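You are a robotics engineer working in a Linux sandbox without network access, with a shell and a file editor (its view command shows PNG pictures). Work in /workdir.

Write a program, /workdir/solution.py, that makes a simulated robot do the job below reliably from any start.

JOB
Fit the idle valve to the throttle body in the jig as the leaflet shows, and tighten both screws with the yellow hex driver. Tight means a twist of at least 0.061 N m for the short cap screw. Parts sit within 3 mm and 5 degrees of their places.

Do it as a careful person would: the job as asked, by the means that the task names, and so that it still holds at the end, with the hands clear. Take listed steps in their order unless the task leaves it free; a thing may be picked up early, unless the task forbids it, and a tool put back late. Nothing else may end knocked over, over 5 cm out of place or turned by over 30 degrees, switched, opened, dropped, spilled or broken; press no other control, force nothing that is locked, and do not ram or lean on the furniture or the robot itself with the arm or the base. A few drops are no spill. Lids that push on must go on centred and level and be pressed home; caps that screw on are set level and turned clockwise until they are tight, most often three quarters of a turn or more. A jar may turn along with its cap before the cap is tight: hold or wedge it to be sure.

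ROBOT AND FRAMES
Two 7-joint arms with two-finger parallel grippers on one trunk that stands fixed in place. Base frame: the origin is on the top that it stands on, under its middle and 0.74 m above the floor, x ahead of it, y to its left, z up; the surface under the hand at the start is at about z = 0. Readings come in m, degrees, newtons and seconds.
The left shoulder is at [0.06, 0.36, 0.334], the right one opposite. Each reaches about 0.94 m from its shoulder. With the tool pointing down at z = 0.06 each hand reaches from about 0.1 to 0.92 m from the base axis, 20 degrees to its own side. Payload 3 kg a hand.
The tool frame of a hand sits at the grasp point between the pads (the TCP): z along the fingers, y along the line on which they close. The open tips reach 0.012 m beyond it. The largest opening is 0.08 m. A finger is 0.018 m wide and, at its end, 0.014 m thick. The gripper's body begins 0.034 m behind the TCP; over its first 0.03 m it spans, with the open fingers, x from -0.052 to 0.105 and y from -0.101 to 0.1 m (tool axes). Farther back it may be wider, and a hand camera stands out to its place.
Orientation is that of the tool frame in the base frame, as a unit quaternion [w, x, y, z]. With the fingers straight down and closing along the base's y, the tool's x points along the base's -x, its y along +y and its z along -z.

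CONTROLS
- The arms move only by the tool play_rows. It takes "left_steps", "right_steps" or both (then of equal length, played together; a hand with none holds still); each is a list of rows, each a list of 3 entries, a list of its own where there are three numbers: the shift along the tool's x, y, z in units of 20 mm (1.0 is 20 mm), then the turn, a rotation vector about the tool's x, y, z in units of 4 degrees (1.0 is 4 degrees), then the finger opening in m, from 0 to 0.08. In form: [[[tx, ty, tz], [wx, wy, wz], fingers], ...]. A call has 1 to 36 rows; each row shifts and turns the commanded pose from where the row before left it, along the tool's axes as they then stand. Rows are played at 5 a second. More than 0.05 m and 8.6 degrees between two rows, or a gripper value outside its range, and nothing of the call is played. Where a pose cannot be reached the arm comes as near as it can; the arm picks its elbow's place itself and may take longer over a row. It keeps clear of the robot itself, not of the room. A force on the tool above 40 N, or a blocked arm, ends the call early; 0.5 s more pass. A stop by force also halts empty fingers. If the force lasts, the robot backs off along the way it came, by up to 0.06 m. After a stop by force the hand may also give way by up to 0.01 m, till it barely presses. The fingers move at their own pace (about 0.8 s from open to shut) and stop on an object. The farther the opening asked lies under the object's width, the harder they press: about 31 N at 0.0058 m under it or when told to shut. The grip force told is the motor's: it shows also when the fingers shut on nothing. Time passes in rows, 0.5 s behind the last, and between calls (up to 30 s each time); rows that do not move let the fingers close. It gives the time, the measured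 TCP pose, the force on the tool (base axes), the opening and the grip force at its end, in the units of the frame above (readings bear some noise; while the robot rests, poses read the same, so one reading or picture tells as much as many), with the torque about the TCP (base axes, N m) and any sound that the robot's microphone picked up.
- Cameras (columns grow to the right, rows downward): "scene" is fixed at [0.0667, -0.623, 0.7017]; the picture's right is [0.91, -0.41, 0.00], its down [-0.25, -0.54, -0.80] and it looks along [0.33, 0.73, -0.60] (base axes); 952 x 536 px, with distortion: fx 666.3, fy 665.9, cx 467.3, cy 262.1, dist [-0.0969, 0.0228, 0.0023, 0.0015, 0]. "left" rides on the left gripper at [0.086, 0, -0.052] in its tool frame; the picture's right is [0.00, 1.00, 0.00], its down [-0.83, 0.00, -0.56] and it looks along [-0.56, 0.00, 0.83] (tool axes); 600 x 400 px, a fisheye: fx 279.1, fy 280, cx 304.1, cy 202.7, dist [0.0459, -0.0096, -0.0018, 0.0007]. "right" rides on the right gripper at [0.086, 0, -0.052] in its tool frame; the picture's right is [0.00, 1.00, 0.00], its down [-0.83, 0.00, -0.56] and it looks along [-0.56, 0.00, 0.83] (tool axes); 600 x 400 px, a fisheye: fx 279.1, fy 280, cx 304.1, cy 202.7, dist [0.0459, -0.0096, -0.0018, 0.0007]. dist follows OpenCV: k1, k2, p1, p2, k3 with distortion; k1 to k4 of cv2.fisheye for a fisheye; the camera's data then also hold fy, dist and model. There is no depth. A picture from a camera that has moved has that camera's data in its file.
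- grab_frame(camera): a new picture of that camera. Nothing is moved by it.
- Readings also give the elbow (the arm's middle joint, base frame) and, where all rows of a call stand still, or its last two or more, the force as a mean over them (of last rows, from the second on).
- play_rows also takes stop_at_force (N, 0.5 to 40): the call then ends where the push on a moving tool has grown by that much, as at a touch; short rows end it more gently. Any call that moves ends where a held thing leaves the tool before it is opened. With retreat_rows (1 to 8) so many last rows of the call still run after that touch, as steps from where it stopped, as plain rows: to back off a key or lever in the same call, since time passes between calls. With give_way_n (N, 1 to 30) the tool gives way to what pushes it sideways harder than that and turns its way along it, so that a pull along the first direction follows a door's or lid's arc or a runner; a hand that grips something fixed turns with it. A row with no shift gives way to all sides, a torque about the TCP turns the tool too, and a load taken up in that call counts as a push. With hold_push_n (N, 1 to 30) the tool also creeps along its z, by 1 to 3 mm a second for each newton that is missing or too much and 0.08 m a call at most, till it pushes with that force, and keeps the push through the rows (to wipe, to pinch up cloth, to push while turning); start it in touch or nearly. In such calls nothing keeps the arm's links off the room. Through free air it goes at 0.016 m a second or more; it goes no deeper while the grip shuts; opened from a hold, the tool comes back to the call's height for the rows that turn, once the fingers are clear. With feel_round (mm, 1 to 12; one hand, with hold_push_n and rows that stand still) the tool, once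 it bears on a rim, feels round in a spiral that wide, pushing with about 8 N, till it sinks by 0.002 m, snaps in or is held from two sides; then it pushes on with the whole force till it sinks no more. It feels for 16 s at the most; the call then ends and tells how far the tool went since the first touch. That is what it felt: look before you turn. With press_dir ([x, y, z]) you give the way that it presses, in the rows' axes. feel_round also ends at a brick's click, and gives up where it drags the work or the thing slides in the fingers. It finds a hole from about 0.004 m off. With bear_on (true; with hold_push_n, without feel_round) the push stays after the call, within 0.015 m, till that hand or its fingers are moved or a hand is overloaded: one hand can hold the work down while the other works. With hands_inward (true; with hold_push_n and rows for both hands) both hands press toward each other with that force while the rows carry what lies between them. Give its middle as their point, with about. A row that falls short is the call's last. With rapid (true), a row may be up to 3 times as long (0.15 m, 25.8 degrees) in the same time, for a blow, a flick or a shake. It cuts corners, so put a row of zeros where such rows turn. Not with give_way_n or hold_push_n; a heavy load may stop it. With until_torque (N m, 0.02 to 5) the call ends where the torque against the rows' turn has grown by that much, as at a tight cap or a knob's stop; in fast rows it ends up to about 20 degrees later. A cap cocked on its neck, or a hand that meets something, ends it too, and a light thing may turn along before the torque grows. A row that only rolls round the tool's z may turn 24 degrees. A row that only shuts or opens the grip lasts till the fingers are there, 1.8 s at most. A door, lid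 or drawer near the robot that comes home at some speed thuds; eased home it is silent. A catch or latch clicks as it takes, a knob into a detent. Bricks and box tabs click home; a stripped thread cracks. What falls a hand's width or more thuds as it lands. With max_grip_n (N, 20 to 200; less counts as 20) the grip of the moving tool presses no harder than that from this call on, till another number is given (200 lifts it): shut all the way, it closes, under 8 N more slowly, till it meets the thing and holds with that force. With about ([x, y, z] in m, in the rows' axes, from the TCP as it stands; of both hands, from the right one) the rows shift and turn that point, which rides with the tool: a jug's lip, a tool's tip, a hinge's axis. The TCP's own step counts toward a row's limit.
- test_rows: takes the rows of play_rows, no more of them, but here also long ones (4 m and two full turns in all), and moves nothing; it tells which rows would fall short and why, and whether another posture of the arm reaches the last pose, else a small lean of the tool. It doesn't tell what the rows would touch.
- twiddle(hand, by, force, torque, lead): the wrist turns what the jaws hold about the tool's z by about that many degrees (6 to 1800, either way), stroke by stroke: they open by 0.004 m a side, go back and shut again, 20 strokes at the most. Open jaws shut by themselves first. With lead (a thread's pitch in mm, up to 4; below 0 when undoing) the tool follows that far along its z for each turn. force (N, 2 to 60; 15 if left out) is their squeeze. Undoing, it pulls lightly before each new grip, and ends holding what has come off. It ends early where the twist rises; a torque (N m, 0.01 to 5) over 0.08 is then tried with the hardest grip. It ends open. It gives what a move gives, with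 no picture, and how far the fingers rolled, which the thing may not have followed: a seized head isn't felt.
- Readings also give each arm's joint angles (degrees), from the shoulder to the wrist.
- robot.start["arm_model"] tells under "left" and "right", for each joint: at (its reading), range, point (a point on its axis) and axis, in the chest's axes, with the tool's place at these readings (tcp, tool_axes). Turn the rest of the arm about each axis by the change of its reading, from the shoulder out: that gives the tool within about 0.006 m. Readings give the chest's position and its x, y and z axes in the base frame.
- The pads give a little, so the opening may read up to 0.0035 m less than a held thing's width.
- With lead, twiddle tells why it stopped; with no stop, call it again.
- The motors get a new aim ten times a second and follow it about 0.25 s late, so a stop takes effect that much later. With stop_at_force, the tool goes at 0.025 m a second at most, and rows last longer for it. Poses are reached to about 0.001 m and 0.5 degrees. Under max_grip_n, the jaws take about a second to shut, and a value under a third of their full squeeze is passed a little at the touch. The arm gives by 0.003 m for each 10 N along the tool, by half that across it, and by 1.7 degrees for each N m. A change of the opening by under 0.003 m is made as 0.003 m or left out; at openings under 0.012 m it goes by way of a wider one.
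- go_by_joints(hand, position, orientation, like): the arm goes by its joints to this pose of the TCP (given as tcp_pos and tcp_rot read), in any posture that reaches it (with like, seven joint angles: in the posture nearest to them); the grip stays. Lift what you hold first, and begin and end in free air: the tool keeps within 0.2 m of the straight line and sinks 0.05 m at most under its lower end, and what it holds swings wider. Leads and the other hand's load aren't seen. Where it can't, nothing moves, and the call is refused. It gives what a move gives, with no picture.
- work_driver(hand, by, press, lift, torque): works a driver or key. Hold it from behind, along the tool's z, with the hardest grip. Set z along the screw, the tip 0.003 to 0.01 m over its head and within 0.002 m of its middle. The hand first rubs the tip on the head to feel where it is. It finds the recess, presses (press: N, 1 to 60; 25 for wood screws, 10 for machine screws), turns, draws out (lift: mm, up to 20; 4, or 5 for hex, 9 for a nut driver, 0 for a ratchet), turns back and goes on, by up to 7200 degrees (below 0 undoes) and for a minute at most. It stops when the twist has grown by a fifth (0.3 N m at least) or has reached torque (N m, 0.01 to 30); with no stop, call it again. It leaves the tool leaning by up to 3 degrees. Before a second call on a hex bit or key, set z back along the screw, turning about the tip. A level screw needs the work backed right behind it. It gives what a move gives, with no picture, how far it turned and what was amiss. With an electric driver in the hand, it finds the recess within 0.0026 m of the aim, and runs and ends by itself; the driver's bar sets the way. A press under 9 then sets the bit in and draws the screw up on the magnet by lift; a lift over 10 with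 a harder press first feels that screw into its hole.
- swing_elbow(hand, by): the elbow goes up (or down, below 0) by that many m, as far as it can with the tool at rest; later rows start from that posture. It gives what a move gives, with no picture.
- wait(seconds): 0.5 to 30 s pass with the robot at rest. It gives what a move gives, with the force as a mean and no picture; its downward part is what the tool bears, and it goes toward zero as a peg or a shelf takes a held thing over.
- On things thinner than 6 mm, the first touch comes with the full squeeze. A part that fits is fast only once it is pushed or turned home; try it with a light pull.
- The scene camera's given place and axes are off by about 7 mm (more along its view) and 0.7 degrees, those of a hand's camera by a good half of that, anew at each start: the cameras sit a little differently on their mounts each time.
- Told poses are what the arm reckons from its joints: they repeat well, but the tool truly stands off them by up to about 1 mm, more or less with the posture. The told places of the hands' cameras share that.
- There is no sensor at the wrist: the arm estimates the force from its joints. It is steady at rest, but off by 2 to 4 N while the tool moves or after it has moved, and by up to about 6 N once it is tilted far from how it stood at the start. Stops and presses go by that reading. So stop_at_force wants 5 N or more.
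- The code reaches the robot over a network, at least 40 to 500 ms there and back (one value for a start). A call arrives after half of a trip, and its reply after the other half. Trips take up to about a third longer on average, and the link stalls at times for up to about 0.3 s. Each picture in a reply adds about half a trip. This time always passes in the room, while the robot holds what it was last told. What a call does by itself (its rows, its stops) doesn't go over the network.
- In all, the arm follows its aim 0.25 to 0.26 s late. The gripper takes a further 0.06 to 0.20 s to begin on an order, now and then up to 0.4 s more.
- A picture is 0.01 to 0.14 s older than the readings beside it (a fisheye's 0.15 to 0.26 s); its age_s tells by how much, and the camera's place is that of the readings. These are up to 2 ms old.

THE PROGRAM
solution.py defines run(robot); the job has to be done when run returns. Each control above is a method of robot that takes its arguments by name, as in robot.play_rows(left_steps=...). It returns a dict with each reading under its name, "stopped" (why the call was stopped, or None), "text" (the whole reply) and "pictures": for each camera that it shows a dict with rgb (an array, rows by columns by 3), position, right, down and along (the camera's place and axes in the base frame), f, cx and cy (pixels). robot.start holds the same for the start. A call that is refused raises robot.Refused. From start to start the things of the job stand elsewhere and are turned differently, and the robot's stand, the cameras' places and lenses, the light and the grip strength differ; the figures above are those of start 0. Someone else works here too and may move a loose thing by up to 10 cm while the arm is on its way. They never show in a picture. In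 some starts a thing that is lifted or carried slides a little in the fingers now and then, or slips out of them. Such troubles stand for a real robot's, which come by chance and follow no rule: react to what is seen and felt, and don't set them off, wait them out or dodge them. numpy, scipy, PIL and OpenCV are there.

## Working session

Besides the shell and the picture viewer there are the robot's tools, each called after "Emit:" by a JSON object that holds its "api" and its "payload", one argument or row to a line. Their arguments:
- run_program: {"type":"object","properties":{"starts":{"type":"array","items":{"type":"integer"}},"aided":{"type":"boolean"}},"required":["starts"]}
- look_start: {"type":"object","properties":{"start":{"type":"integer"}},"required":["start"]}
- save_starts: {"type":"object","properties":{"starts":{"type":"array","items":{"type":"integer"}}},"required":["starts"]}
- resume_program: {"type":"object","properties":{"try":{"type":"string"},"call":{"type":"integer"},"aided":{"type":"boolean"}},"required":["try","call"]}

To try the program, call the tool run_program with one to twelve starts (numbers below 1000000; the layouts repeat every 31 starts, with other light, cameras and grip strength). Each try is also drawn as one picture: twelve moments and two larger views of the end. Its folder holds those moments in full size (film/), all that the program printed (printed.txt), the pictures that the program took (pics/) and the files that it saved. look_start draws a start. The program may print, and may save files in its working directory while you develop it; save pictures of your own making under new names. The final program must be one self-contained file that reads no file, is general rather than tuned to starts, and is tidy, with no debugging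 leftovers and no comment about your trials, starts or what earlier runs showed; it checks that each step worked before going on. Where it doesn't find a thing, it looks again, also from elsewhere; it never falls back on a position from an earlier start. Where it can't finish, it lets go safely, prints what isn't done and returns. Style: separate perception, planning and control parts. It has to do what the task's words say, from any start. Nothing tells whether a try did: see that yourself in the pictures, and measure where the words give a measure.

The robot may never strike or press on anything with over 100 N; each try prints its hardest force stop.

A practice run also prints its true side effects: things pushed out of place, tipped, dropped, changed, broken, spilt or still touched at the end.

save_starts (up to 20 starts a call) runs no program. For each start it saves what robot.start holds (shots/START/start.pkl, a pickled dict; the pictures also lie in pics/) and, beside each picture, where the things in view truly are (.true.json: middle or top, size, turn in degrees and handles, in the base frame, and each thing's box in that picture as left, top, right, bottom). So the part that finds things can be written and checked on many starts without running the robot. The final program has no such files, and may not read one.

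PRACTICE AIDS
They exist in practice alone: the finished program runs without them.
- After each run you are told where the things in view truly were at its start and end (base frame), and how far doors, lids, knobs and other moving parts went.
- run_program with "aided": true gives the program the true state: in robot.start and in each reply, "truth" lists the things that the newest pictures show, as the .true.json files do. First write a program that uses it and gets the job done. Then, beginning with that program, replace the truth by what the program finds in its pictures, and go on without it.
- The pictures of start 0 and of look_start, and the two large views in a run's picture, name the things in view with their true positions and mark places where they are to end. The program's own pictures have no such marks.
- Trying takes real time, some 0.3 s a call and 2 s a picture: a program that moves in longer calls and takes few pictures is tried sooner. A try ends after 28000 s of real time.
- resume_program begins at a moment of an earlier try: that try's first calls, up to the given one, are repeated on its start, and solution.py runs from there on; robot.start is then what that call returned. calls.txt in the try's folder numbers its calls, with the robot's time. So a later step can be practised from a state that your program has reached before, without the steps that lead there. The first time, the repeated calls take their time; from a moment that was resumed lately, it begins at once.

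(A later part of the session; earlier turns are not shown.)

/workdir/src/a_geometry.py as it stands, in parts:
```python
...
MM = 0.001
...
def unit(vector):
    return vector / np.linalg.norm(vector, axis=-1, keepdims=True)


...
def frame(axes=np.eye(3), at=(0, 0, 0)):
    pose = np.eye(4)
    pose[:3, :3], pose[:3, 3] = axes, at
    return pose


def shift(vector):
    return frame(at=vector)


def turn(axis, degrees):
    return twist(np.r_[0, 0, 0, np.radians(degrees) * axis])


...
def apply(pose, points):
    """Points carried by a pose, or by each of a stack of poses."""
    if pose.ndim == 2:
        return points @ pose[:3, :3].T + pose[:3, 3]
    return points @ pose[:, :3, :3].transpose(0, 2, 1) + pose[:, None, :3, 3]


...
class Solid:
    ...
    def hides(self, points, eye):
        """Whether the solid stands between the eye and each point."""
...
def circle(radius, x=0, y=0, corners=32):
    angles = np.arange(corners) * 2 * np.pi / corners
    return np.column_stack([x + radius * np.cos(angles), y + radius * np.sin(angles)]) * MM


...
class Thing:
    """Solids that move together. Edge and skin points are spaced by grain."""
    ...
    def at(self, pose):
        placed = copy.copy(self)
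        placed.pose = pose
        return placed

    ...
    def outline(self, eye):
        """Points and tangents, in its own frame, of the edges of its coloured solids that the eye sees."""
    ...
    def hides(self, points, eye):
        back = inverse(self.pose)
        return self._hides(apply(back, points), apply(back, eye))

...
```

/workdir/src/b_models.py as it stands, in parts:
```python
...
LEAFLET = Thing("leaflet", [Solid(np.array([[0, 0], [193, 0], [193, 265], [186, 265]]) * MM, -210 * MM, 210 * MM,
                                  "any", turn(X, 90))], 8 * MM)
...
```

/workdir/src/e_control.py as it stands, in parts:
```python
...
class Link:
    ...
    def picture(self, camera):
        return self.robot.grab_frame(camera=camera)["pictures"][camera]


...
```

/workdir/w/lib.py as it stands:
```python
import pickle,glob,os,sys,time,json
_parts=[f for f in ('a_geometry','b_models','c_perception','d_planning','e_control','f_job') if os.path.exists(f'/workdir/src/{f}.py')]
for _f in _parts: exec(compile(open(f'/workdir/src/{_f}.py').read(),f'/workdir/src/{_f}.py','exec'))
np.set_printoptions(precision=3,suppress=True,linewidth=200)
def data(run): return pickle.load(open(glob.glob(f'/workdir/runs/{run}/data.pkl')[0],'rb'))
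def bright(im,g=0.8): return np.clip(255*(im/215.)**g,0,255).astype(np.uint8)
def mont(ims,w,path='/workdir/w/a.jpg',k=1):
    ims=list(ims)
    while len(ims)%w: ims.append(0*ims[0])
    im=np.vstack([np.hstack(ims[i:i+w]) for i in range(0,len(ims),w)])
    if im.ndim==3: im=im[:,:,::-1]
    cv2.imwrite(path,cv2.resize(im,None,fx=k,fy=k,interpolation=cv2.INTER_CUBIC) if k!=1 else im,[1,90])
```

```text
jig view 0.6 right legs 1 hops 1 plan 0.0 dt 2.8 err [ 0.3 -0.3 -0.  -0.1  0.1  0.2] [  8.  13.   4. 137.  46.  68. -26.] cost 0.9
jig view 0.4 right legs 1 hops 1 plan 0.0 dt 3.1 err [ 0.4  0.3  0.3  0.1 -0.2 -0. ] [ 49.  18.   9. 114. -22.  91.  56.] cost 1.5
jig view 0.4 right legs 1 hops 1 plan 0.0 dt 3.8 err [ 0.2  0.3  0.3  0.2  0.1 -0. ] [ 28.  20.  15. 120.  -4.  80. -51.] cost 0.9
valve slide view 0.8 right legs 1 hops 1 plan 0.0 dt 2.1 err [ 0.   0.6  0.5  0.1  0.1 -0. ] [ 29.  25.  21. 124.  -7.  63. -71.] cost 0.5
valve slide view 1.1 right legs 1 hops 1 plan 0.0 dt 3.0 err [ 0.4  0.5  0.3 -0.   0.1 -0.1] [ 36.  17.  11. 136.  -4.  42. -10.] cost 2.1
small hex driver view 0.5    posture off [-4.  0.  4. -0.  1.  0. -1.] [ 30.  -9.   3. 139. -11.  54. -56.]
right legs 2 hops 2 plan 0.1 dt 5.3 err [-0.5  0.2  0.   0.1 -0.1  0. ] [   2.   -9.   -5.  147.   -1.   58. -120.] cost 1.0
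small hex driver view 0.4 right legs 1 hops 1 plan 0.0 dt 2.9 err [-0.4 -0.  -0.  -0.  -0.3  0.2] [-14.  -8.  -8. 149.  25.  59. -50.] cost 1.0
right legs 1 hops 1 plan 0.0 dt 2.1 err [-0.1  1.1  0.1  0.1 -0.2 -0.1] [-24. -51.  -7. 154.  -6.  77. -58.] cost 1.2
t 97.6

start 30: the program crashed; ended at 73 s after 50 calls; force stops 1, the hardest at 67 N; side effects: idle valve leaflet is still touched; picture: runs/025_start30/film.png
truly, at the start (base frame, m): valve slide middle [0.223, -0.028, 0.012], turned -151.0 degrees; stepper motor middle [0.441, -0.332, 0.013], turned -39.0 degrees; retaining plate middle [0.29, 0.025, 0.016], turned -90.0 degrees; short cap screw middle [0.238, -0.261, 0.003], turned -164.0 degrees; short cap screw middle [0.255, -0.184, 0.003], turned -120.0 degrees; small hex driver middle [0.4, -0.435, 0.08], turned -90.0 degrees; idle valve leaflet middle [0.567, -0.192, 0.133], turned -92.0 degrees
truly, at the end (base frame, m): valve slide middle [0.223, -0.028, 0.012], turned -151.0 degrees; stepper motor middle [0.441, -0.332, 0.013], turned -39.0 degrees; retaining plate middle [0.29, 0.025, 0.016], turned -90.0 degrees; short cap screw middle [0.238, -0.261, 0.003], turned -164.0 degrees; short cap screw middle [0.255, -0.184, 0.003], turned -120.0 degrees; idle valve leaflet middle [0.566, -0.192, 0.133], turned -93.0 degrees; small hex driver middle [0.4, -0.435, 0.08], turned -90.0 degrees
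late view 0.5 left legs 1 hops 1 plan 0.0 dt 2.2 err [ 1.  -0.4  0.2 -0.1 -0.   0.3] [ 29.  13.  24. 144.  14.  35. -78.] cost 0.7
retaining plate view 0.6 left legs 1 hops 1 plan 0.1 dt 3.5 err [-0.5  0.3  0.1  0.  -0.1 -0.2] [ 45.  10.   8. 150.   6.  20.  15.] cost 1.6
left legs 1 hops 2 plan 0.0 dt 4.4 err [-0.4 -0.6  0.1  0.   0.1  0. ] [-24. -51.  -7. 154.  -6.  77. -58.] cost 1.4
jig view 0.6 right legs 1 hops 2 plan 0.0 dt 3.8 err [-0.   0.2 -0.1  0.1 -0.1 -0.1] [ 29.  -3.   6. 147.  -6.  50.  10.] cost 1.1
jig view 0.9 right legs 1 hops 1 plan 0.1 dt 2.5 err [-0.2 -0.6 -0.5 -0.3  0.1  0. ] [  6.   5.   6. 141.  34.  64. -46.] cost 0.7
jig view 0.8 right legs 1 hops 1 plan 0.1 dt 3.1 err [-0.4 -0.1 -0.4  0.  -0.4 -0. ] [ 48.  21.  12. 118. -30.  95.  33.] cost 1.4
jig view 1.0 right legs 1 hops 1 plan 0.1 dt 3.3 err [ 0.2 -0.6  0.1 -0.   0.1  0. ] [ 25.  15.  13. 126.  -6.  77. -55.] cost 0.7
stepper motor view 0.6    posture off [ 6. -0. -6.  0.  1. -0. -0.] [ 31.   5.  26. 143.   5.  31.  -4.]
   posture off [ 5. -0. -5. -0.  1.  0. -1.] [ 17.   7.  13. 147.  12.  27. -11.]
   posture off [ 3. -0. -3. -0.  2.  0. -2.] [  3.   9.   0. 151.  18.  23. -17.]
right legs 2 hops 3 plan 0.1 dt 5.6 err [ 0.6 -0.9 -0.4 -0.5 -0.1  0. ] [  6.   9.  -3. 151.  21.  23. -20.] cost 1.5
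stepper motor view 1.2 right legs 1 hops 1 plan 0.0 dt 3.9 err [ 0.1  0.1 -0.1 -0.2 -0.1  0. ] [ 16.   9.  -7. 150. -43.  28.  58.] cost 3.1
short cap screw view 0.5 Traceback (most recent call last):
  File "<frozen runpy>", line 203, in _run_module_as_main
  File "<frozen runpy>", line 88, in _run_code
  File "solution.py", line 830, in run
    e=look(side,pts,*eyes_round(c,dist,35),things,scr,t['name'])
  File "solution.py", line 808, in look
    if travel(side,c,things): snap(side,tag); return apply(c.poses[0],CAMERA[:3,3])
       ~~~~~~^^^^^^^^^^^^^^^
  File "solution.py", line 793, in travel
    arm.hop(c.poses[0] if k==len(hops)-1 else P.chains[side].tools(q)[0],q)
    ~~~~~~~^^^^^^^^^^^^^^^^^^^^^^^^^^^^^^^^^^^^^^^^^^^^^^^^^^^^^^^^^^^^^^^^
  File "solution.py", line 706, in hop
    self._judge(stopped)
    ~~~~~~~~~~~^^^^^^^^^
  File "solution.py", line 698, in _judge
    raise Setback(stopped)
<run_path>.Setback: stopped (right hand): the force on the tool passed its limit at 67 N (the readings are from after the stop); the commanded pose is now the measured one

start 0: the program crashed; ended at 42 s after 25 calls; force stops 1, the hardest at 48 N; side effects: none; picture: runs/025_start0/film.png
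truly, at the start (base frame, m): valve slide middle [0.403, -0.025, 0.012], turned -92.0 degrees; stepper motor middle [0.406, 0.032, 0.03], turned 155.0 degrees; retaining plate middle [0.24, 0.125, 0.016], turned -90.0 degrees; short cap screw middle [0.445, -0.103, 0.003], turned -16.0 degrees; short cap screw middle [0.178, -0.141, 0.003], turned -56.0 degrees; idle valve leaflet middle [0.586, 0.03, 0.133], turned -85.0 degrees; small hex driver middle [0.35, -0.335, 0.08], turned -90.0 degrees
truly, at the end (base frame, m): valve slide middle [0.403, -0.025, 0.012], turned -92.0 degrees; stepper motor middle [0.406, 0.032, 0.03], turned 155.0 degrees; retaining plate middle [0.24, 0.125, 0.016], turned -90.0 degrees; short cap screw middle [0.445, -0.103, 0.003], turned -16.0 degrees; short cap screw middle [0.178, -0.141, 0.003], turned -56.0 degrees; small hex driver middle [0.35, -0.335, 0.08], turned -90.0 degrees
s 1 hops 2 plan 0.0 dt 3.6 err [ 0.1  0.8  0.2 -0.1 -0.3  0.1] [-30. -51.  -3. 155.  -2.  76. -31.] cost 1.3
survey [0.03 0.03] 0 left legs 1 hops 1 plan 0.0 dt 2.0 err [-0.8  0.6 -1.   0.2 -0.  -0.2] [ 30.  -9.  16. 127.  17.  77.  40.] cost 0.7
survey [ 0.03       -0.02645553] 0 left legs 1 hops 1 plan 0.0 dt 2.6 err [-0.4  0.  -0.5 -0.3 -0.   0.2] [  9. -34.   8. 148.   9.  85.  12.] cost 0.8
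left legs 1 hops 1 plan 0.0 dt 2.3 err [0.1 0.  0.  0.3 0.1 0.2] [-30. -50.  -3. 154.  -2.  76. -31.] cost 1.2
survey [ 0.03       -0.00871631] 0 right legs 1 hops 2 plan 0.0 dt 4.0 err [-0.1  0.3 -0.1  0.  -0.   0. ] [ 16. -30.   9. 146.  12.  83.  19.] cost 0.9
survey [ 0.03       -0.03501752] 0 right legs 1 hops 1 plan 0.0 dt 1.8 err [ 0.  -0.1  0.3 -0.1 -0.2 -0. ] [ -0. -36.  -9. 150.  -7.  86.  -5.] cost 0.8
right legs 1 hops 1 plan 0.0 dt 2.0 err [ 0.8  0.  -0.1 -0.1 -0.1 -0.1] [-30. -51.  -3. 154.  -2.  76. -31.] cost 1.2
jig view 0.4 left legs 1 hops 3 plan 0.0 dt 6.3 err [ 0.9  0.1 -0.5 -0.1 -0.1  0. ] [ 49.  21.  20. 115. -29.  64.  30.] cost 1.2
jig view 0.4 left legs 1 hops 1 plan 0.0 dt 4.0 err [ 0.1  0.2  0.7 -0.1  0.1 -0.2] [ 38.  11.  13. 132.  37.  43. -40.] cost 0.9
jig view 0.5 left legs 1 hops 1 plan 0.0 dt 4.4 err [ 0.2  0.2  0.5 -0.3  0.1 -0.1] [64. 25. -1. 95. -3. 87. 74.] cost 2.2
jig view 0.7 left legs 1 hops 1 plan 0.0 dt 4.7 err [-0.3 -0.1  0.2  0.2 -0.1 -0.1] [ 42.  28.  21. 104.  -5.  76. -60.] cost 1.1
valve slide view 0.6 Traceback (most recent call last):
  File "<frozen runpy>", line 203, in _run_module_as_main
  File "<frozen runpy>", line 88, in _run_code
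  File "solution.py", line 830, in run
    e=look(side,pts,*eyes_round(c,dist,35),things,scr,t['name'])
  File "solution.py", line 808, in look
    if travel(side,c,things): snap(side,tag); return apply(c.poses[0],CAMERA[:3,3])
       ~~~~~~^^^^^^^^^^^^^^^
  File "solution.py", line 793, in travel
    arm.hop(c.poses[0] if k==len(hops)-1 else P.chains[side].tools(q)[0],q)
    ~~~~~~~^^^^^^^^^^^^^^^^^^^^^^^^^^^^^^^^^^^^^^^^^^^^^^^^^^^^^^^^^^^^^^^^
  File "solution.py", line 706, in hop
    self._judge(stopped)
    ~~~~~~~~~~~^^^^^^^^^
  File "solution.py", line 698, in _judge
    raise Setback(stopped)
<run_path>.Setback: stopped (left hand): the force on the tool passed its limit at 48 N (the readings are from after the stop); the commanded pose is now the measured one

start 1: the program ran to its end; ended at 134 s after 69 calls; force stops 0; side effects: none; picture: runs/025_start1/film.png
truly, at the start (base frame, m): valve slide middle [0.158, 0.021, 0.012], turned 80.0 degrees; stepper motor middle [0.182, 0.089, 0.03], turned -132.0 degrees; retaining plate middle [0.24, 0.175, 0.016], turned -90.0 degrees; short cap screw middle [0.321, -0.167, 0.003], turned 137.0 degrees; small hex driver middle [0.35, -0.285, 0.08], turned -90.0 degrees; idle valve leaflet middle [0.566, -0.028, 0.133], turned -92.0 degrees
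truly, at the end (base frame, m): valve slide middle [0.158, 0.021, 0.012], turned 80.0 degrees; stepper motor middle [0.179, -0.02, 0.013], turned 124.0 degrees; retaining plate middle [0.24, 0.175, 0.016], turned -90.0 degrees; short cap screw middle [0.321, -0.167, 0.003], turned 137.0 degrees; short cap screw middle [0.141, -0.103, 0.003], turned 91.0 degrees; small hex driver middle [0.35, -0.285, 0.08], turned -90.0 degrees
. -0. -0.] [ 41.  -2.  25. 161. -11.  31.  48.]
left legs 1 hops 1 plan 0.0 dt 4.5 err [ 0.2  0.4 -0.3  0.2 -0.   0.1] [ 47.  -2.  18. 162. -11.  31.  48.] cost 2.8
retaining plate view 0.7    posture off [ 4. -0. -4. -0.  0.  0. -0.] [ 27.   5.  12. 156.  20.  45. -69.]
left legs 1 hops 1 plan 0.1 dt 5.1 err [ 0.5 -0.2  0.1  0.   0.1 -0.3] [ 31.   5.   8. 156.  21.  45. -70.] cost 1.4
retaining plate view 0.5 left legs 1 hops 1 plan 0.0 dt 3.8 err [ 0.2 -0.4  0.  -0.4  0.  -0.1] [ 34.  -1.   8. 165.   9.  29.   4.] cost 3.4
left legs 2 hops 3 plan 0.0 dt 8.1 err [-0.7  0.3 -0.1  0.   0.   0.2] [-24. -51.  -7. 154.  -6.  76. -58.] cost 1.3
jig view 0.6 right legs 1 hops 3 plan 0.0 dt 6.3 err [ 1.   0.3  0.3  0.2  0.3 -0.2] [ 29.   8.  34. 134. -30.  57.  28.] cost 1.1
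jig view 0.4 right legs 1 hops 1 plan 0.0 dt 4.5 err [ 0.2 -0.2  0.5 -0.1  0.   0.1] [ 26.   7.   9. 140.  47.  55. -36.] cost 1.0
jig view 0.4 right legs 1 hops 1 plan 0.0 dt 3.6 err [-0.   0.2  0.2  0.1  0.3  0.2] [ 66.  29.   2.  97. -17. 100.  24.] cost 1.8
jig view 0.4 right legs 1 hops 1 plan 0.0 dt 3.6 err [-0.3 -0.4  0.  -0.3  0.2 -0. ] [ 37.  26.  17. 110.   0.  82. -42.] cost 0.8
short cap screw view 0.7    posture off [ 8. -0. -8.  0.  0.  0. -0.] [ 11.   1.  17. 126.   9.  91. -64.]
right legs 2 hops 2 plan 0.1 dt 5.4 err [-0.2 -0.1  0.4 -0.   0.2 -0.1] [ 21.  16.  12. 143.  13.  48. -69.] cost 0.7
short cap screw view 0.6 right legs 1 hops 1 plan 0.0 dt 3.2 err [ 0.2 -0.4  0.2  0.2 -0.1 -0. ] [ 24.   6.  10. 159.  27.  21. -26.] cost 2.2
small hex driver view 0.4    posture off [ 11.   0. -10.  -0.   0.   0.  -0.] [  4.  -0.   0. 140.  11.  71. -64.]
right legs 2 hops 2 plan 0.0 dt 5.9 err [-0.8  0.5  0.1 -0.1 -0.  -0.3] [ 14.  -0. -10. 140.  11.  71. -64.] cost 0.5
small hex driver view 0.5 right legs 1 hops 1 plan 0.0 dt 4.3 err [-0.3 -0.5 -0.4  0.  -0.   0.1] [ 13. -19.   6. 157.  -3.  54.  -9.] cost 2.8
short cap screw view 0.5    posture off [  9.   0. -10.   0.  -1.  -0.   0.] [ 20.  -3.  20. 167.  22.  49. -32.]
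right legs 3 hops 3 plan 0.2 dt 6.8 err [-0.4 -0.   0.2 -0.3  0.1  0.1] [ 42.   7.  12. 161.  53.  37. -56.] cost 1.8
short cap screw view 0.4    posture off [ 6. -0. -5. -0.  0.  0.  0.] [ 52.   1.  18. 166. -14.  25.  56.]
right legs 1 hops 1 plan 0.0 dt 5.0 err [ 0.2  0.6 -0.2  0.1  0.1  0.1] [ 58.   1.  13. 166. -14.  25.  56.] cost 3.5
right legs 2 hops 3 plan 0.1 dt 6.8 err [ 0.  -0.3 -0.3 -0.3  0.1 -0.2] [-30. -50.  -3. 154.  -2.  76. -31.] cost 1.5
t 134.0

start 2: the program ran to its end; ended at 116 s after 72 calls; force stops 0; side effects: none; picture: runs/025_start2/film.png
truly, at the start (base frame, m): valve slide middle [0.246, -0.057, 0.012], turned 110.0 degrees; stepper motor middle [0.165, -0.094, 0.03], turned 148.0 degrees; retaining plate middle [0.29, -0.025, 0.016], turned -90.0 degrees; short cap screw middle [0.385, -0.419, 0.003], turned 116.0 degrees; short cap screw middle [0.325, -0.359, 0.003], turned -93.0 degrees; small hex driver middle [0.4, -0.485, 0.08], turned -90.0 degrees; idle valve leaflet middle [0.553, -0.124, 0.133], turned -96.0 degrees
truly, at the end (base frame, m): valve slide middle [0.246, -0.057, 0.012], turned 110.0 degrees; stepper motor middle [0.165, -0.094, 0.03], turned 148.0 degrees; retaining plate middle [0.29, -0.025, 0.016], turned -90.0 degrees; short cap screw middle [0.385, -0.419, 0.003], turned 116.0 degrees; short cap screw middle [0.325, -0.359, 0.003], turned -93.0 degrees; small hex driver middle [0.4, -0.485, 0.08], turned -90.0 degrees
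  0.4 -0.   0.2  0.1] [ 18.  -7.  11. 151.  -7.  49.   5.] cost 1.2
jig view 0.5    posture off [ 8. -0. -8.  0. -0. -0.  0.] [  0.  -1.   1. 150.  42.  60. -42.]
right legs 1 hops 1 plan 0.0 dt 3.6 err [ 0.7  0.3  0.3  0.1  0.1 -0.1] [  8.  -1.  -7. 150.  42.  60. -42.] cost 0.8
jig view 0.4    posture off [-17.   0.  17.  -0.   1.   0.  -0.] [ 35.  -2. -12. 129.   1.  64.   0.]
right legs 2 hops 2 plan 0.1 dt 4.6 err [ 0.2  0.6  0.3  0.3 -0.1 -0.1] [ 50.  15.   7. 127. -31.  91.  32.] cost 1.4
jig view 0.7 right legs 1 hops 1 plan 0.0 dt 3.8 err [ 0.6 -0.1  0.2 -0.3 -0.   0.1] [ 27.  11.   6. 132.  -7.  75. -59.] cost 0.7
valve slide view 1.0    posture off [-4.  0.  4. -0. -1.  0.  0.] [ 43.   9.  16. 149.   5.  40. -98.]
right legs 1 hops 1 plan 0.0 dt 2.6 err [-0.9 -0.2 -0.2  0.1 -0.2 -0.1] [ 40.   9.  20. 149.   4.  40. -98.] cost 0.8
valve slide view 0.4 right legs 1 hops 1 plan 0.0 dt 3.5 err [ 0.1  0.3  0.  -0.2 -0.   0.1] [ 44.   7.  13. 156.  16.  22. -20.] cost 1.5
stepper motor view 0.4 right legs 1 hops 1 plan 0.0 dt 2.8 err [-0.2  0.5 -0.3  0.   0.1 -0.2] [ 43.   9.  22. 148.   8.  52. -68.] cost 0.8
stepper motor view 0.6 right legs 1 hops 1 plan 0.0 dt 2.7 err [ 0.1 -0.5 -0.5 -0.4  0.   0.2] [ 35.  -0.  17. 162.  48.  36. -25.] cost 2.3
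short cap screw view 0.5    posture off [ 7.  0. -7. -0. -1. -0.  1.] [ 16.  -5.  13. 146.  38.  44. -48.]
right legs 3 hops 4 plan 0.2 dt 7.5 err [-0.4  0.   0.2 -0.3  0.   0. ] [-13.  24.   7. 131.  -3.  65. -92.] cost 2.1
short cap screw view 0.5 right legs 3 hops 3 plan 0.2 dt 6.3 err [-0.5  0.1  0.5 -0.2  0.1  0.2] [ -1.   9.  -4. 153. -11.  30. -25.] cost 2.5
short cap screw view 0.6    posture off [-7. -0.  6.  0. -1. -0.  0.] [ -1.   4.  -1. 160.  20.  38. -83.]
right legs 1 hops 1 plan 0.0 dt 3.2 err [0.2 0.2 0.  0.1 0.1 0. ] [ -8.   4.   6. 160.  20.  37. -83.] cost 1.0
short cap screw view 0.9    posture off [-8. -0.  8.  0. -1. -0.  1.] [  8.   2.   5. 164. 125.  -2. -81.]
right legs 3 hops 3 plan 0.3 dt 6.3 err [-0.4  0.3 -0.4 -0.   0.1 -0. ] [  1.   2.  12. 164. 124.  -2. -80.] cost 4.3
small hex driver view 0.7 right legs 2 hops 3 plan 0.5 dt 7.0 err [ 0.2  0.1 -0.1 -0.2  0.1  0. ] [-24. -11.  -6. 151.  15.  52. -78.] cost 1.0
small hex driver view 0.4 right legs 1 hops 1 plan 0.0 dt 3.8 err [ 0.  -0.2  0.4 -0.1  0.1  0. ] [-13. -10.   7. 150. -23.  53.  16.] cost 1.7
right legs 1 hops 1 plan 0.0 dt 2.6 err [ 0.4  0.4 -0.2 -0.  -0.2 -0.2] [-30. -51.  -3. 154.  -3.  76. -31.] cost 1.3
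t 116.0

start 3: the program ran to its end; ended at 124 s after 68 calls; force stops 0; side effects: none; picture: runs/025_start3/film.png
truly, at the start (base frame, m): valve slide middle [0.317, -0.065, 0.012], turned 53.0 degrees; stepper motor middle [0.406, 0.013, 0.03], turned -17.0 degrees; retaining plate middle [0.24, 0.025, 0.016], turned -90.0 degrees; short cap screw middle [0.363, -0.05, 0.003], turned 134.0 degrees; short cap screw middle [0.205, -0.258, 0.003], turned -68.0 degrees; idle valve leaflet middle [0.558, -0.305, 0.133], turned -96.0 degrees; small hex driver middle [0.35, -0.435, 0.08], turned -90.0 degrees
truly, at the end (base frame, m): valve slide middle [0.317, -0.065, 0.012], turned 53.0 degrees; stepper motor middle [0.406, 0.013, 0.03], turned -17.0 degrees; retaining plate middle [0.24, 0.025, 0.016], turned -90.0 degrees; short cap screw middle [0.363, -0.05, 0.003], turned 134.0 degrees; short cap screw middle [0.205, -0.258, 0.003], turned -68.0 degrees; small hex driver middle [0.35, -0.435, 0.08], turned -90.0 degrees; idle valve leaflet middle [0.558, -0.305, 0.133], turned -96.0 degrees
8.  10.  21. 149.  20.  32. -76.] cost 1.0
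retaining plate view 1.3 left legs 1 hops 1 plan 0.0 dt 4.5 err [-0.1 -0.3 -0.1 -0.1 -0.   0.1] [ 58.   9.   5. 151. -22.  25.  23.] cost 1.8
left legs 1 hops 3 plan 0.0 dt 6.7 err [-0.4  0.1 -0.1 -0.1  0.  -0.2] [-24. -51.  -7. 154.  -6.  76. -57.] cost 1.4
jig view 0.5 right legs 1 hops 2 plan 0.0 dt 4.2 err [-0.2  0.5 -0.2  0.1 -0.1 -0.1] [ 24. -10.  15. 154.  -2.  49.  11.] cost 1.3
jig view 0.4    posture off [ 4.  0. -4.  0. -0. -0.  0.] [ 13.  -2.   2. 150.  37.  62. -47.]
right legs 1 hops 1 plan 0.0 dt 3.3 err [ 0.2 -0.5 -0.1  0.   0.1  0.1] [ 17.  -2.  -2. 150.  37.  62. -47.] cost 0.9
jig view 0.4 right legs 2 hops 3 plan 0.1 dt 6.6 err [ 0.6  0.3 -0.4 -0.1  0.1  0.1] [ 63.  22.   8. 123. -31.  98.  13.] cost 1.5
jig view 0.6 right legs 1 hops 1 plan 0.0 dt 3.1 err [-0.2 -0.3  0.1 -0.2 -0.3 -0.1] [ 24.  19.  11. 125.   2.  82. -30.] cost 0.6
valve slide view 0.6 right legs 1 hops 1 plan 0.0 dt 2.9 err [ 0.   0.2 -0.5  0.1  0.  -0. ] [ 30.  21.   7. 134.  30.  50. -49.] cost 0.8
valve slide view 0.7 right legs 1 hops 1 plan 0.0 dt 4.0 err [ 0.3  0.4  0.   0.1 -0.   0.2] [ 48.  10.   0. 150. -10.  23.  27.] cost 1.6
short cap screw view 0.7 right legs 1 hops 1 plan 0.0 dt 3.4 err [ 0.   0.1  0.6  0.  -0.   0.1] [ 29.  18.  15. 140.   4.  27. -22.] cost 1.0
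short cap screw view 0.9 right legs 1 hops 1 plan 0.0 dt 4.0 err [-0.   0.6  0.7  0.   0.2 -0.2] [ 57.  21.  -4. 132. -30.  43.  57.] cost 1.9
short cap screw view 0.5    posture off [-8. -0.  7.  0. -0. -0. -0.] [ 26.   2. -13. 142.   7.  35. -10.]
right legs 3 hops 3 plan 0.2 dt 7.5 err [ 0.  -0.1  0.3  0.3 -0.1  0. ] [  6.   8.   2. 159.  26.  54. -48.] cost 2.6
short cap screw view 0.4    posture off [-7. -0.  7.  0.  0. -0. -0.] [ 18.  -2.  -1. 137.  13.  97. -31.]
   posture off [-4.  0.  4. -0. -0.  0.  0.] [ 29.   3.  16. 140. -18.  67.  14.]
right legs 3 hops 4 plan 0.2 dt 9.0 err [ 0.1 -0.3  0.9  0.1 -0.1  0. ] [ 35.   4.  23. 167. -42.  47.  87.] cost 7.0
small hex driver view 0.4 right legs 2 hops 3 plan 0.1 dt 7.2 err [ 0.9 -0.1  0.1 -0.4  0.   0.2] [  5.  -2.  -1. 144. -19.  70.  51.] cost 0.9
small hex driver view 0.4    posture off [ 3. -0. -3.  0.  0. -0. -0.] [ -0.   1.   0. 139. -14.  73. -86.]
right legs 1 hops 1 plan 0.0 dt 5.9 err [ 0.1 -0.3 -0.1  0.2 -0.1 -0.1] [  3.   1.  -3. 139. -14.  73. -86.] cost 1.0
right legs 1 hops 1 plan 0.0 dt 3.1 err [ 0.5  0.1 -0.1  0.  -0.1 -0. ] [-24. -51.  -8. 154.  -6.  77. -58.] cost 1.3
t 123.9
```

```bash
cd /workdir/w; python3 - <<'E'
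import cv2,numpy as np
ims=[]
for r in ('025_start0','025_start30'):
    import glob
    f=sorted(glob.glob(f'../runs/{r}/film/*')); print(f[-3:])
    ims.append(cv2.resize(cv2.imread(f[-1]),(800,500)))
cv2.imwrite('a.jpg',np.hstack(ims))
E
```

```text
['../runs/025_start0/film/09_41s.png', '../runs/025_start0/film/10_41s.png', '../runs/025_start0/film/11_42s.png']
['../runs/025_start30/film/09_66s.png', '../runs/025_start30/film/10_72s.png', '../runs/025_start30/film/11_73s.png']
```

View /workdir/w/a.jpg

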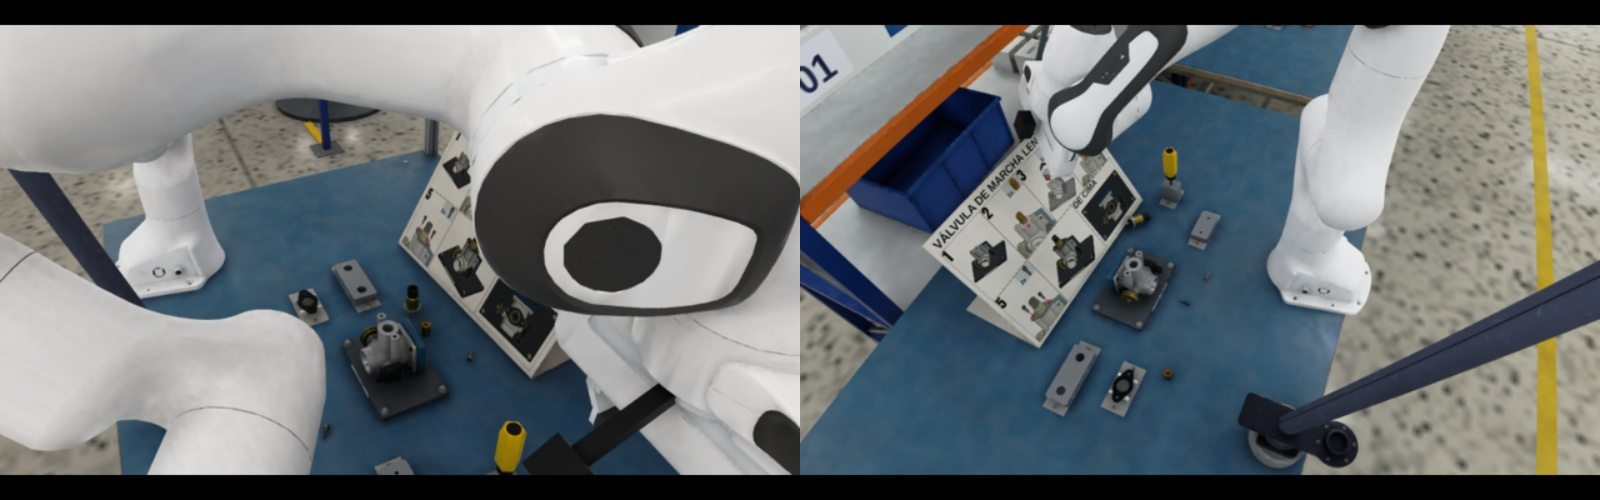

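```bash
cd /workdir; cat > src/c_perception.py <<'E'
# ======================================================================================
# Perception
# ======================================================================================

class View:
    """A hand camera's picture, with its fisheye lens and the place that it was taken from."""

    def __init__(self, picture, mount=np.eye(4)):
        axes = Rotation.from_matrix(np.column_stack([picture[name] for name in ("right", "down", "along")]))
        self.told = frame(axes.as_matrix(), picture["position"])
        self.pose = self.told @ mount
        self.focal, self.centre = np.array([picture["f"], picture["fy"]]), np.array([picture["cx"], picture["cy"]])
        self.bend = np.r_[picture["dist"][::-1], 1]
        self.image = cv2.GaussianBlur(np.asarray(picture["rgb"], np.float32), (0, 0), 0.6)

    @property
    def eye(self):
        return self.pose[:3, 3]

    def project(self, points, pose=None):
        pose = self.pose if pose is None else pose
        local = (points - pose[:3, 3]) @ pose[:3, :3]
        aside = np.hypot(local[..., :1], local[..., 1:2]) + 1e-12
        slant = np.arctan2(aside, local[..., 2:])
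        return self.centre + self.focal * local[..., :2] / aside * slant * np.polyval(self.bend, np.minimum(slant, 1.4) ** 2)

    def rays(self, pixels):
        flat = (pixels - self.centre) / self.focal
        slant = bent = np.linalg.norm(flat, axis=-1, keepdims=True) + 1e-12
        for _ in range(6):
            slant = bent / np.polyval(self.bend, slant ** 2)
        return np.concatenate([np.sin(slant) * flat / bent, np.cos(slant)], -1) @ self.pose[:3, :3].T

    def ground(self, pixels, height=0.0):
        """Where the rays through these pixels come down to a height."""
        rays = self.rays(pixels)
        return self.eye + rays * (height - self.eye[2]) / np.minimum(rays[..., 2:], -0.02)
E
cat >> w/lib.py <<'E'
def overlay(v,things,ctr=None,rad=None,size=480,allsolids=False,grain=None,hide=True,g=0.75,col=(255,0,0)):
    img=v.image
    if ctr is None:
        k=1.5; u=np.array([300,200.]); r=np.array([300,200.]); sz=(900,600)
    else:
        u=v.project(ctr); r=np.ones(2)*rad/np.linalg.norm(v.eye-ctr)*279; k=size/2/r[0]; sz=(size,size)
    M=np.array([[-1/k,0,u[0]+r[0]],[0,-1/k,u[1]+r[1]]]); im=cv2.warpAffine(img,M,sz,flags=cv2.INTER_CUBIC|cv2.WARP_INVERSE_MAP)
    im=np.ascontiguousarray(bright(im.clip(0),g))
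    for t in things:
        t2=Thing('x',[copy.copy(s) for s in t.solids],grain or t.grain).at(t.pose)
        if allsolids:
            for s in t2.solids: s.colour='any'
        P,_=t2.outline(v.eye); P=apply(t.pose,P)
        for o in things:
            if o is not t and hide: P=P[~o.hides(P,v.eye)]
        for q in ((u+r-v.project(P))*k):
            if np.abs(q).max()<5000: cv2.circle(im,(int(round(q[0])),int(round(q[1]))),1,col,-1)
    return im
def tru(d,name): return [t for t in d['truth'] if name in t['name']]
def true_leaflet(d):
    t=tru(d,'leaflet')[0]; return LEAFLET.at(shift(np.array(t['centre'])*[1,1,0])@turn(Z,t['yaw']+90)@shift([-0.0965,0,0]))
E
cd w; python3 - <<'E'
from lib import *
ims=[]
for r,ks in (('024_start5',(1,3)),('025_start3',(0,3))):
    d=data(r)
    for k in ks: ims.append(overlay(View(d['pics'][k]),[true_leaflet(d)]))
mont(ims,2)
E
```

```text
(no output)
```

View /workdir/w/a.jpg

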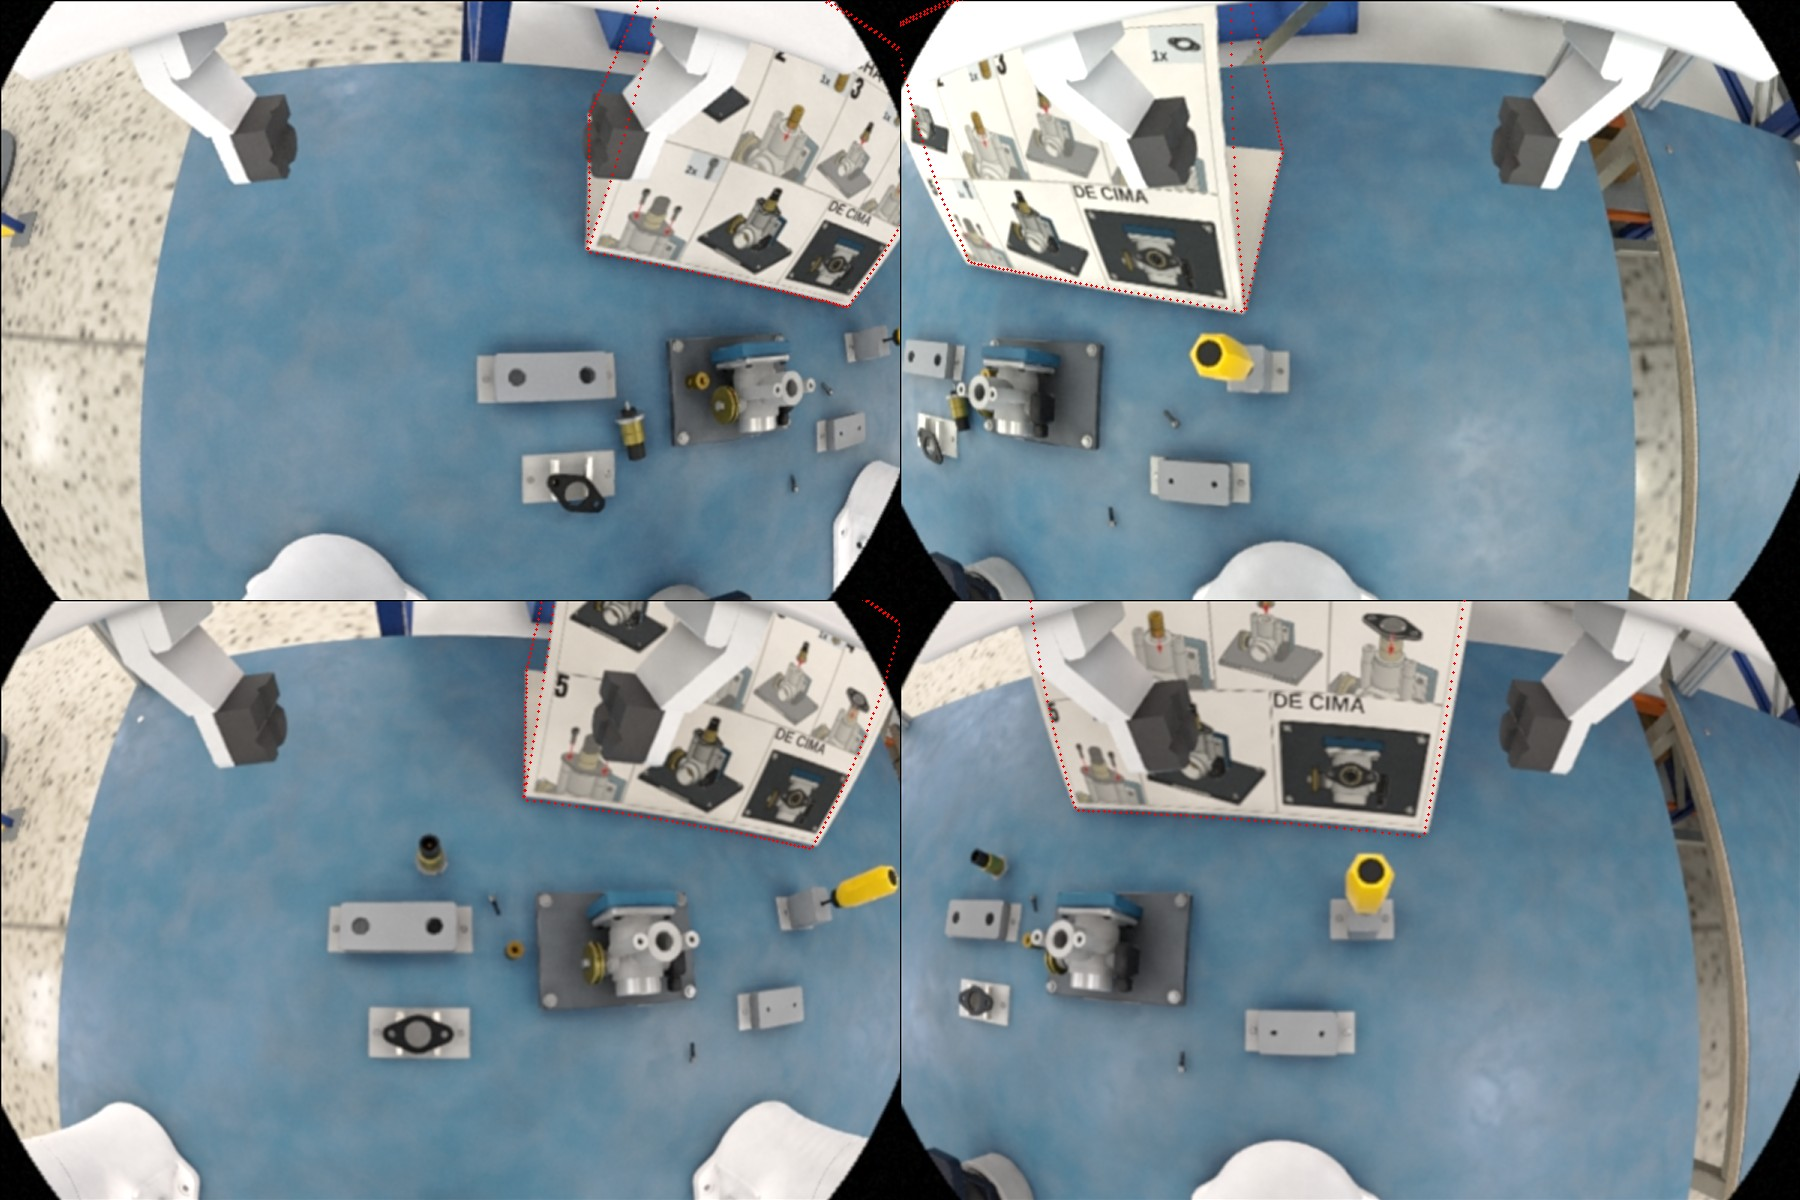

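```bash
cd /workdir/w; python3 - <<'E'
from lib import *
def edge_strength(v,P,T):
    u=v.project(P); t=unit(v.project(P+1e-4*T)-u); n=t[:,::-1]*[-1,1]
    s=lambda q: cv2.remap(v.image,q[None,:,0].astype(np.float32),q[None,:,1].astype(np.float32),cv2.INTER_LINEAR)[0]
    ok=(u[:,1]>5)&(u[:,1]<395)&(np.hypot(u[:,0]-304,u[:,1]-202)<290)
    return (np.linalg.norm(s(u+1.2*n)-s(u-1.2*n),axis=1)*ok).sum()
D=[data(os.path.basename(os.path.dirname(f))) for f in glob.glob('../runs/02[45]*/data.pkl')]
V=[(true_leaflet(d).pose,View(p)) for d in D for p in d['pics'] if p['tag']=='survey']
for top in range(100,190,5):
    h=np.linspace(0.3,1,60)[:,None]; sc=0
    for pose,v in V:
        for y in (-0.21,0.21):
            sc+=edge_strength(v,apply(pose,h*[top*MM,0,0.265]+[0,y,0]),pose[:3,:3]@unit(np.array([top*MM,0,0.265])))
    print(top,int(sc/1000),end='; ')
E
```

```text
100 74; 105 78; 110 81; 115 86; 120 93; 125 100; 130 106; 135 114; 140 125; 145 134; 150 139; 155 130; 160 112; 165 100; 170 93; 175 87; 180 79; 185 69; 
```

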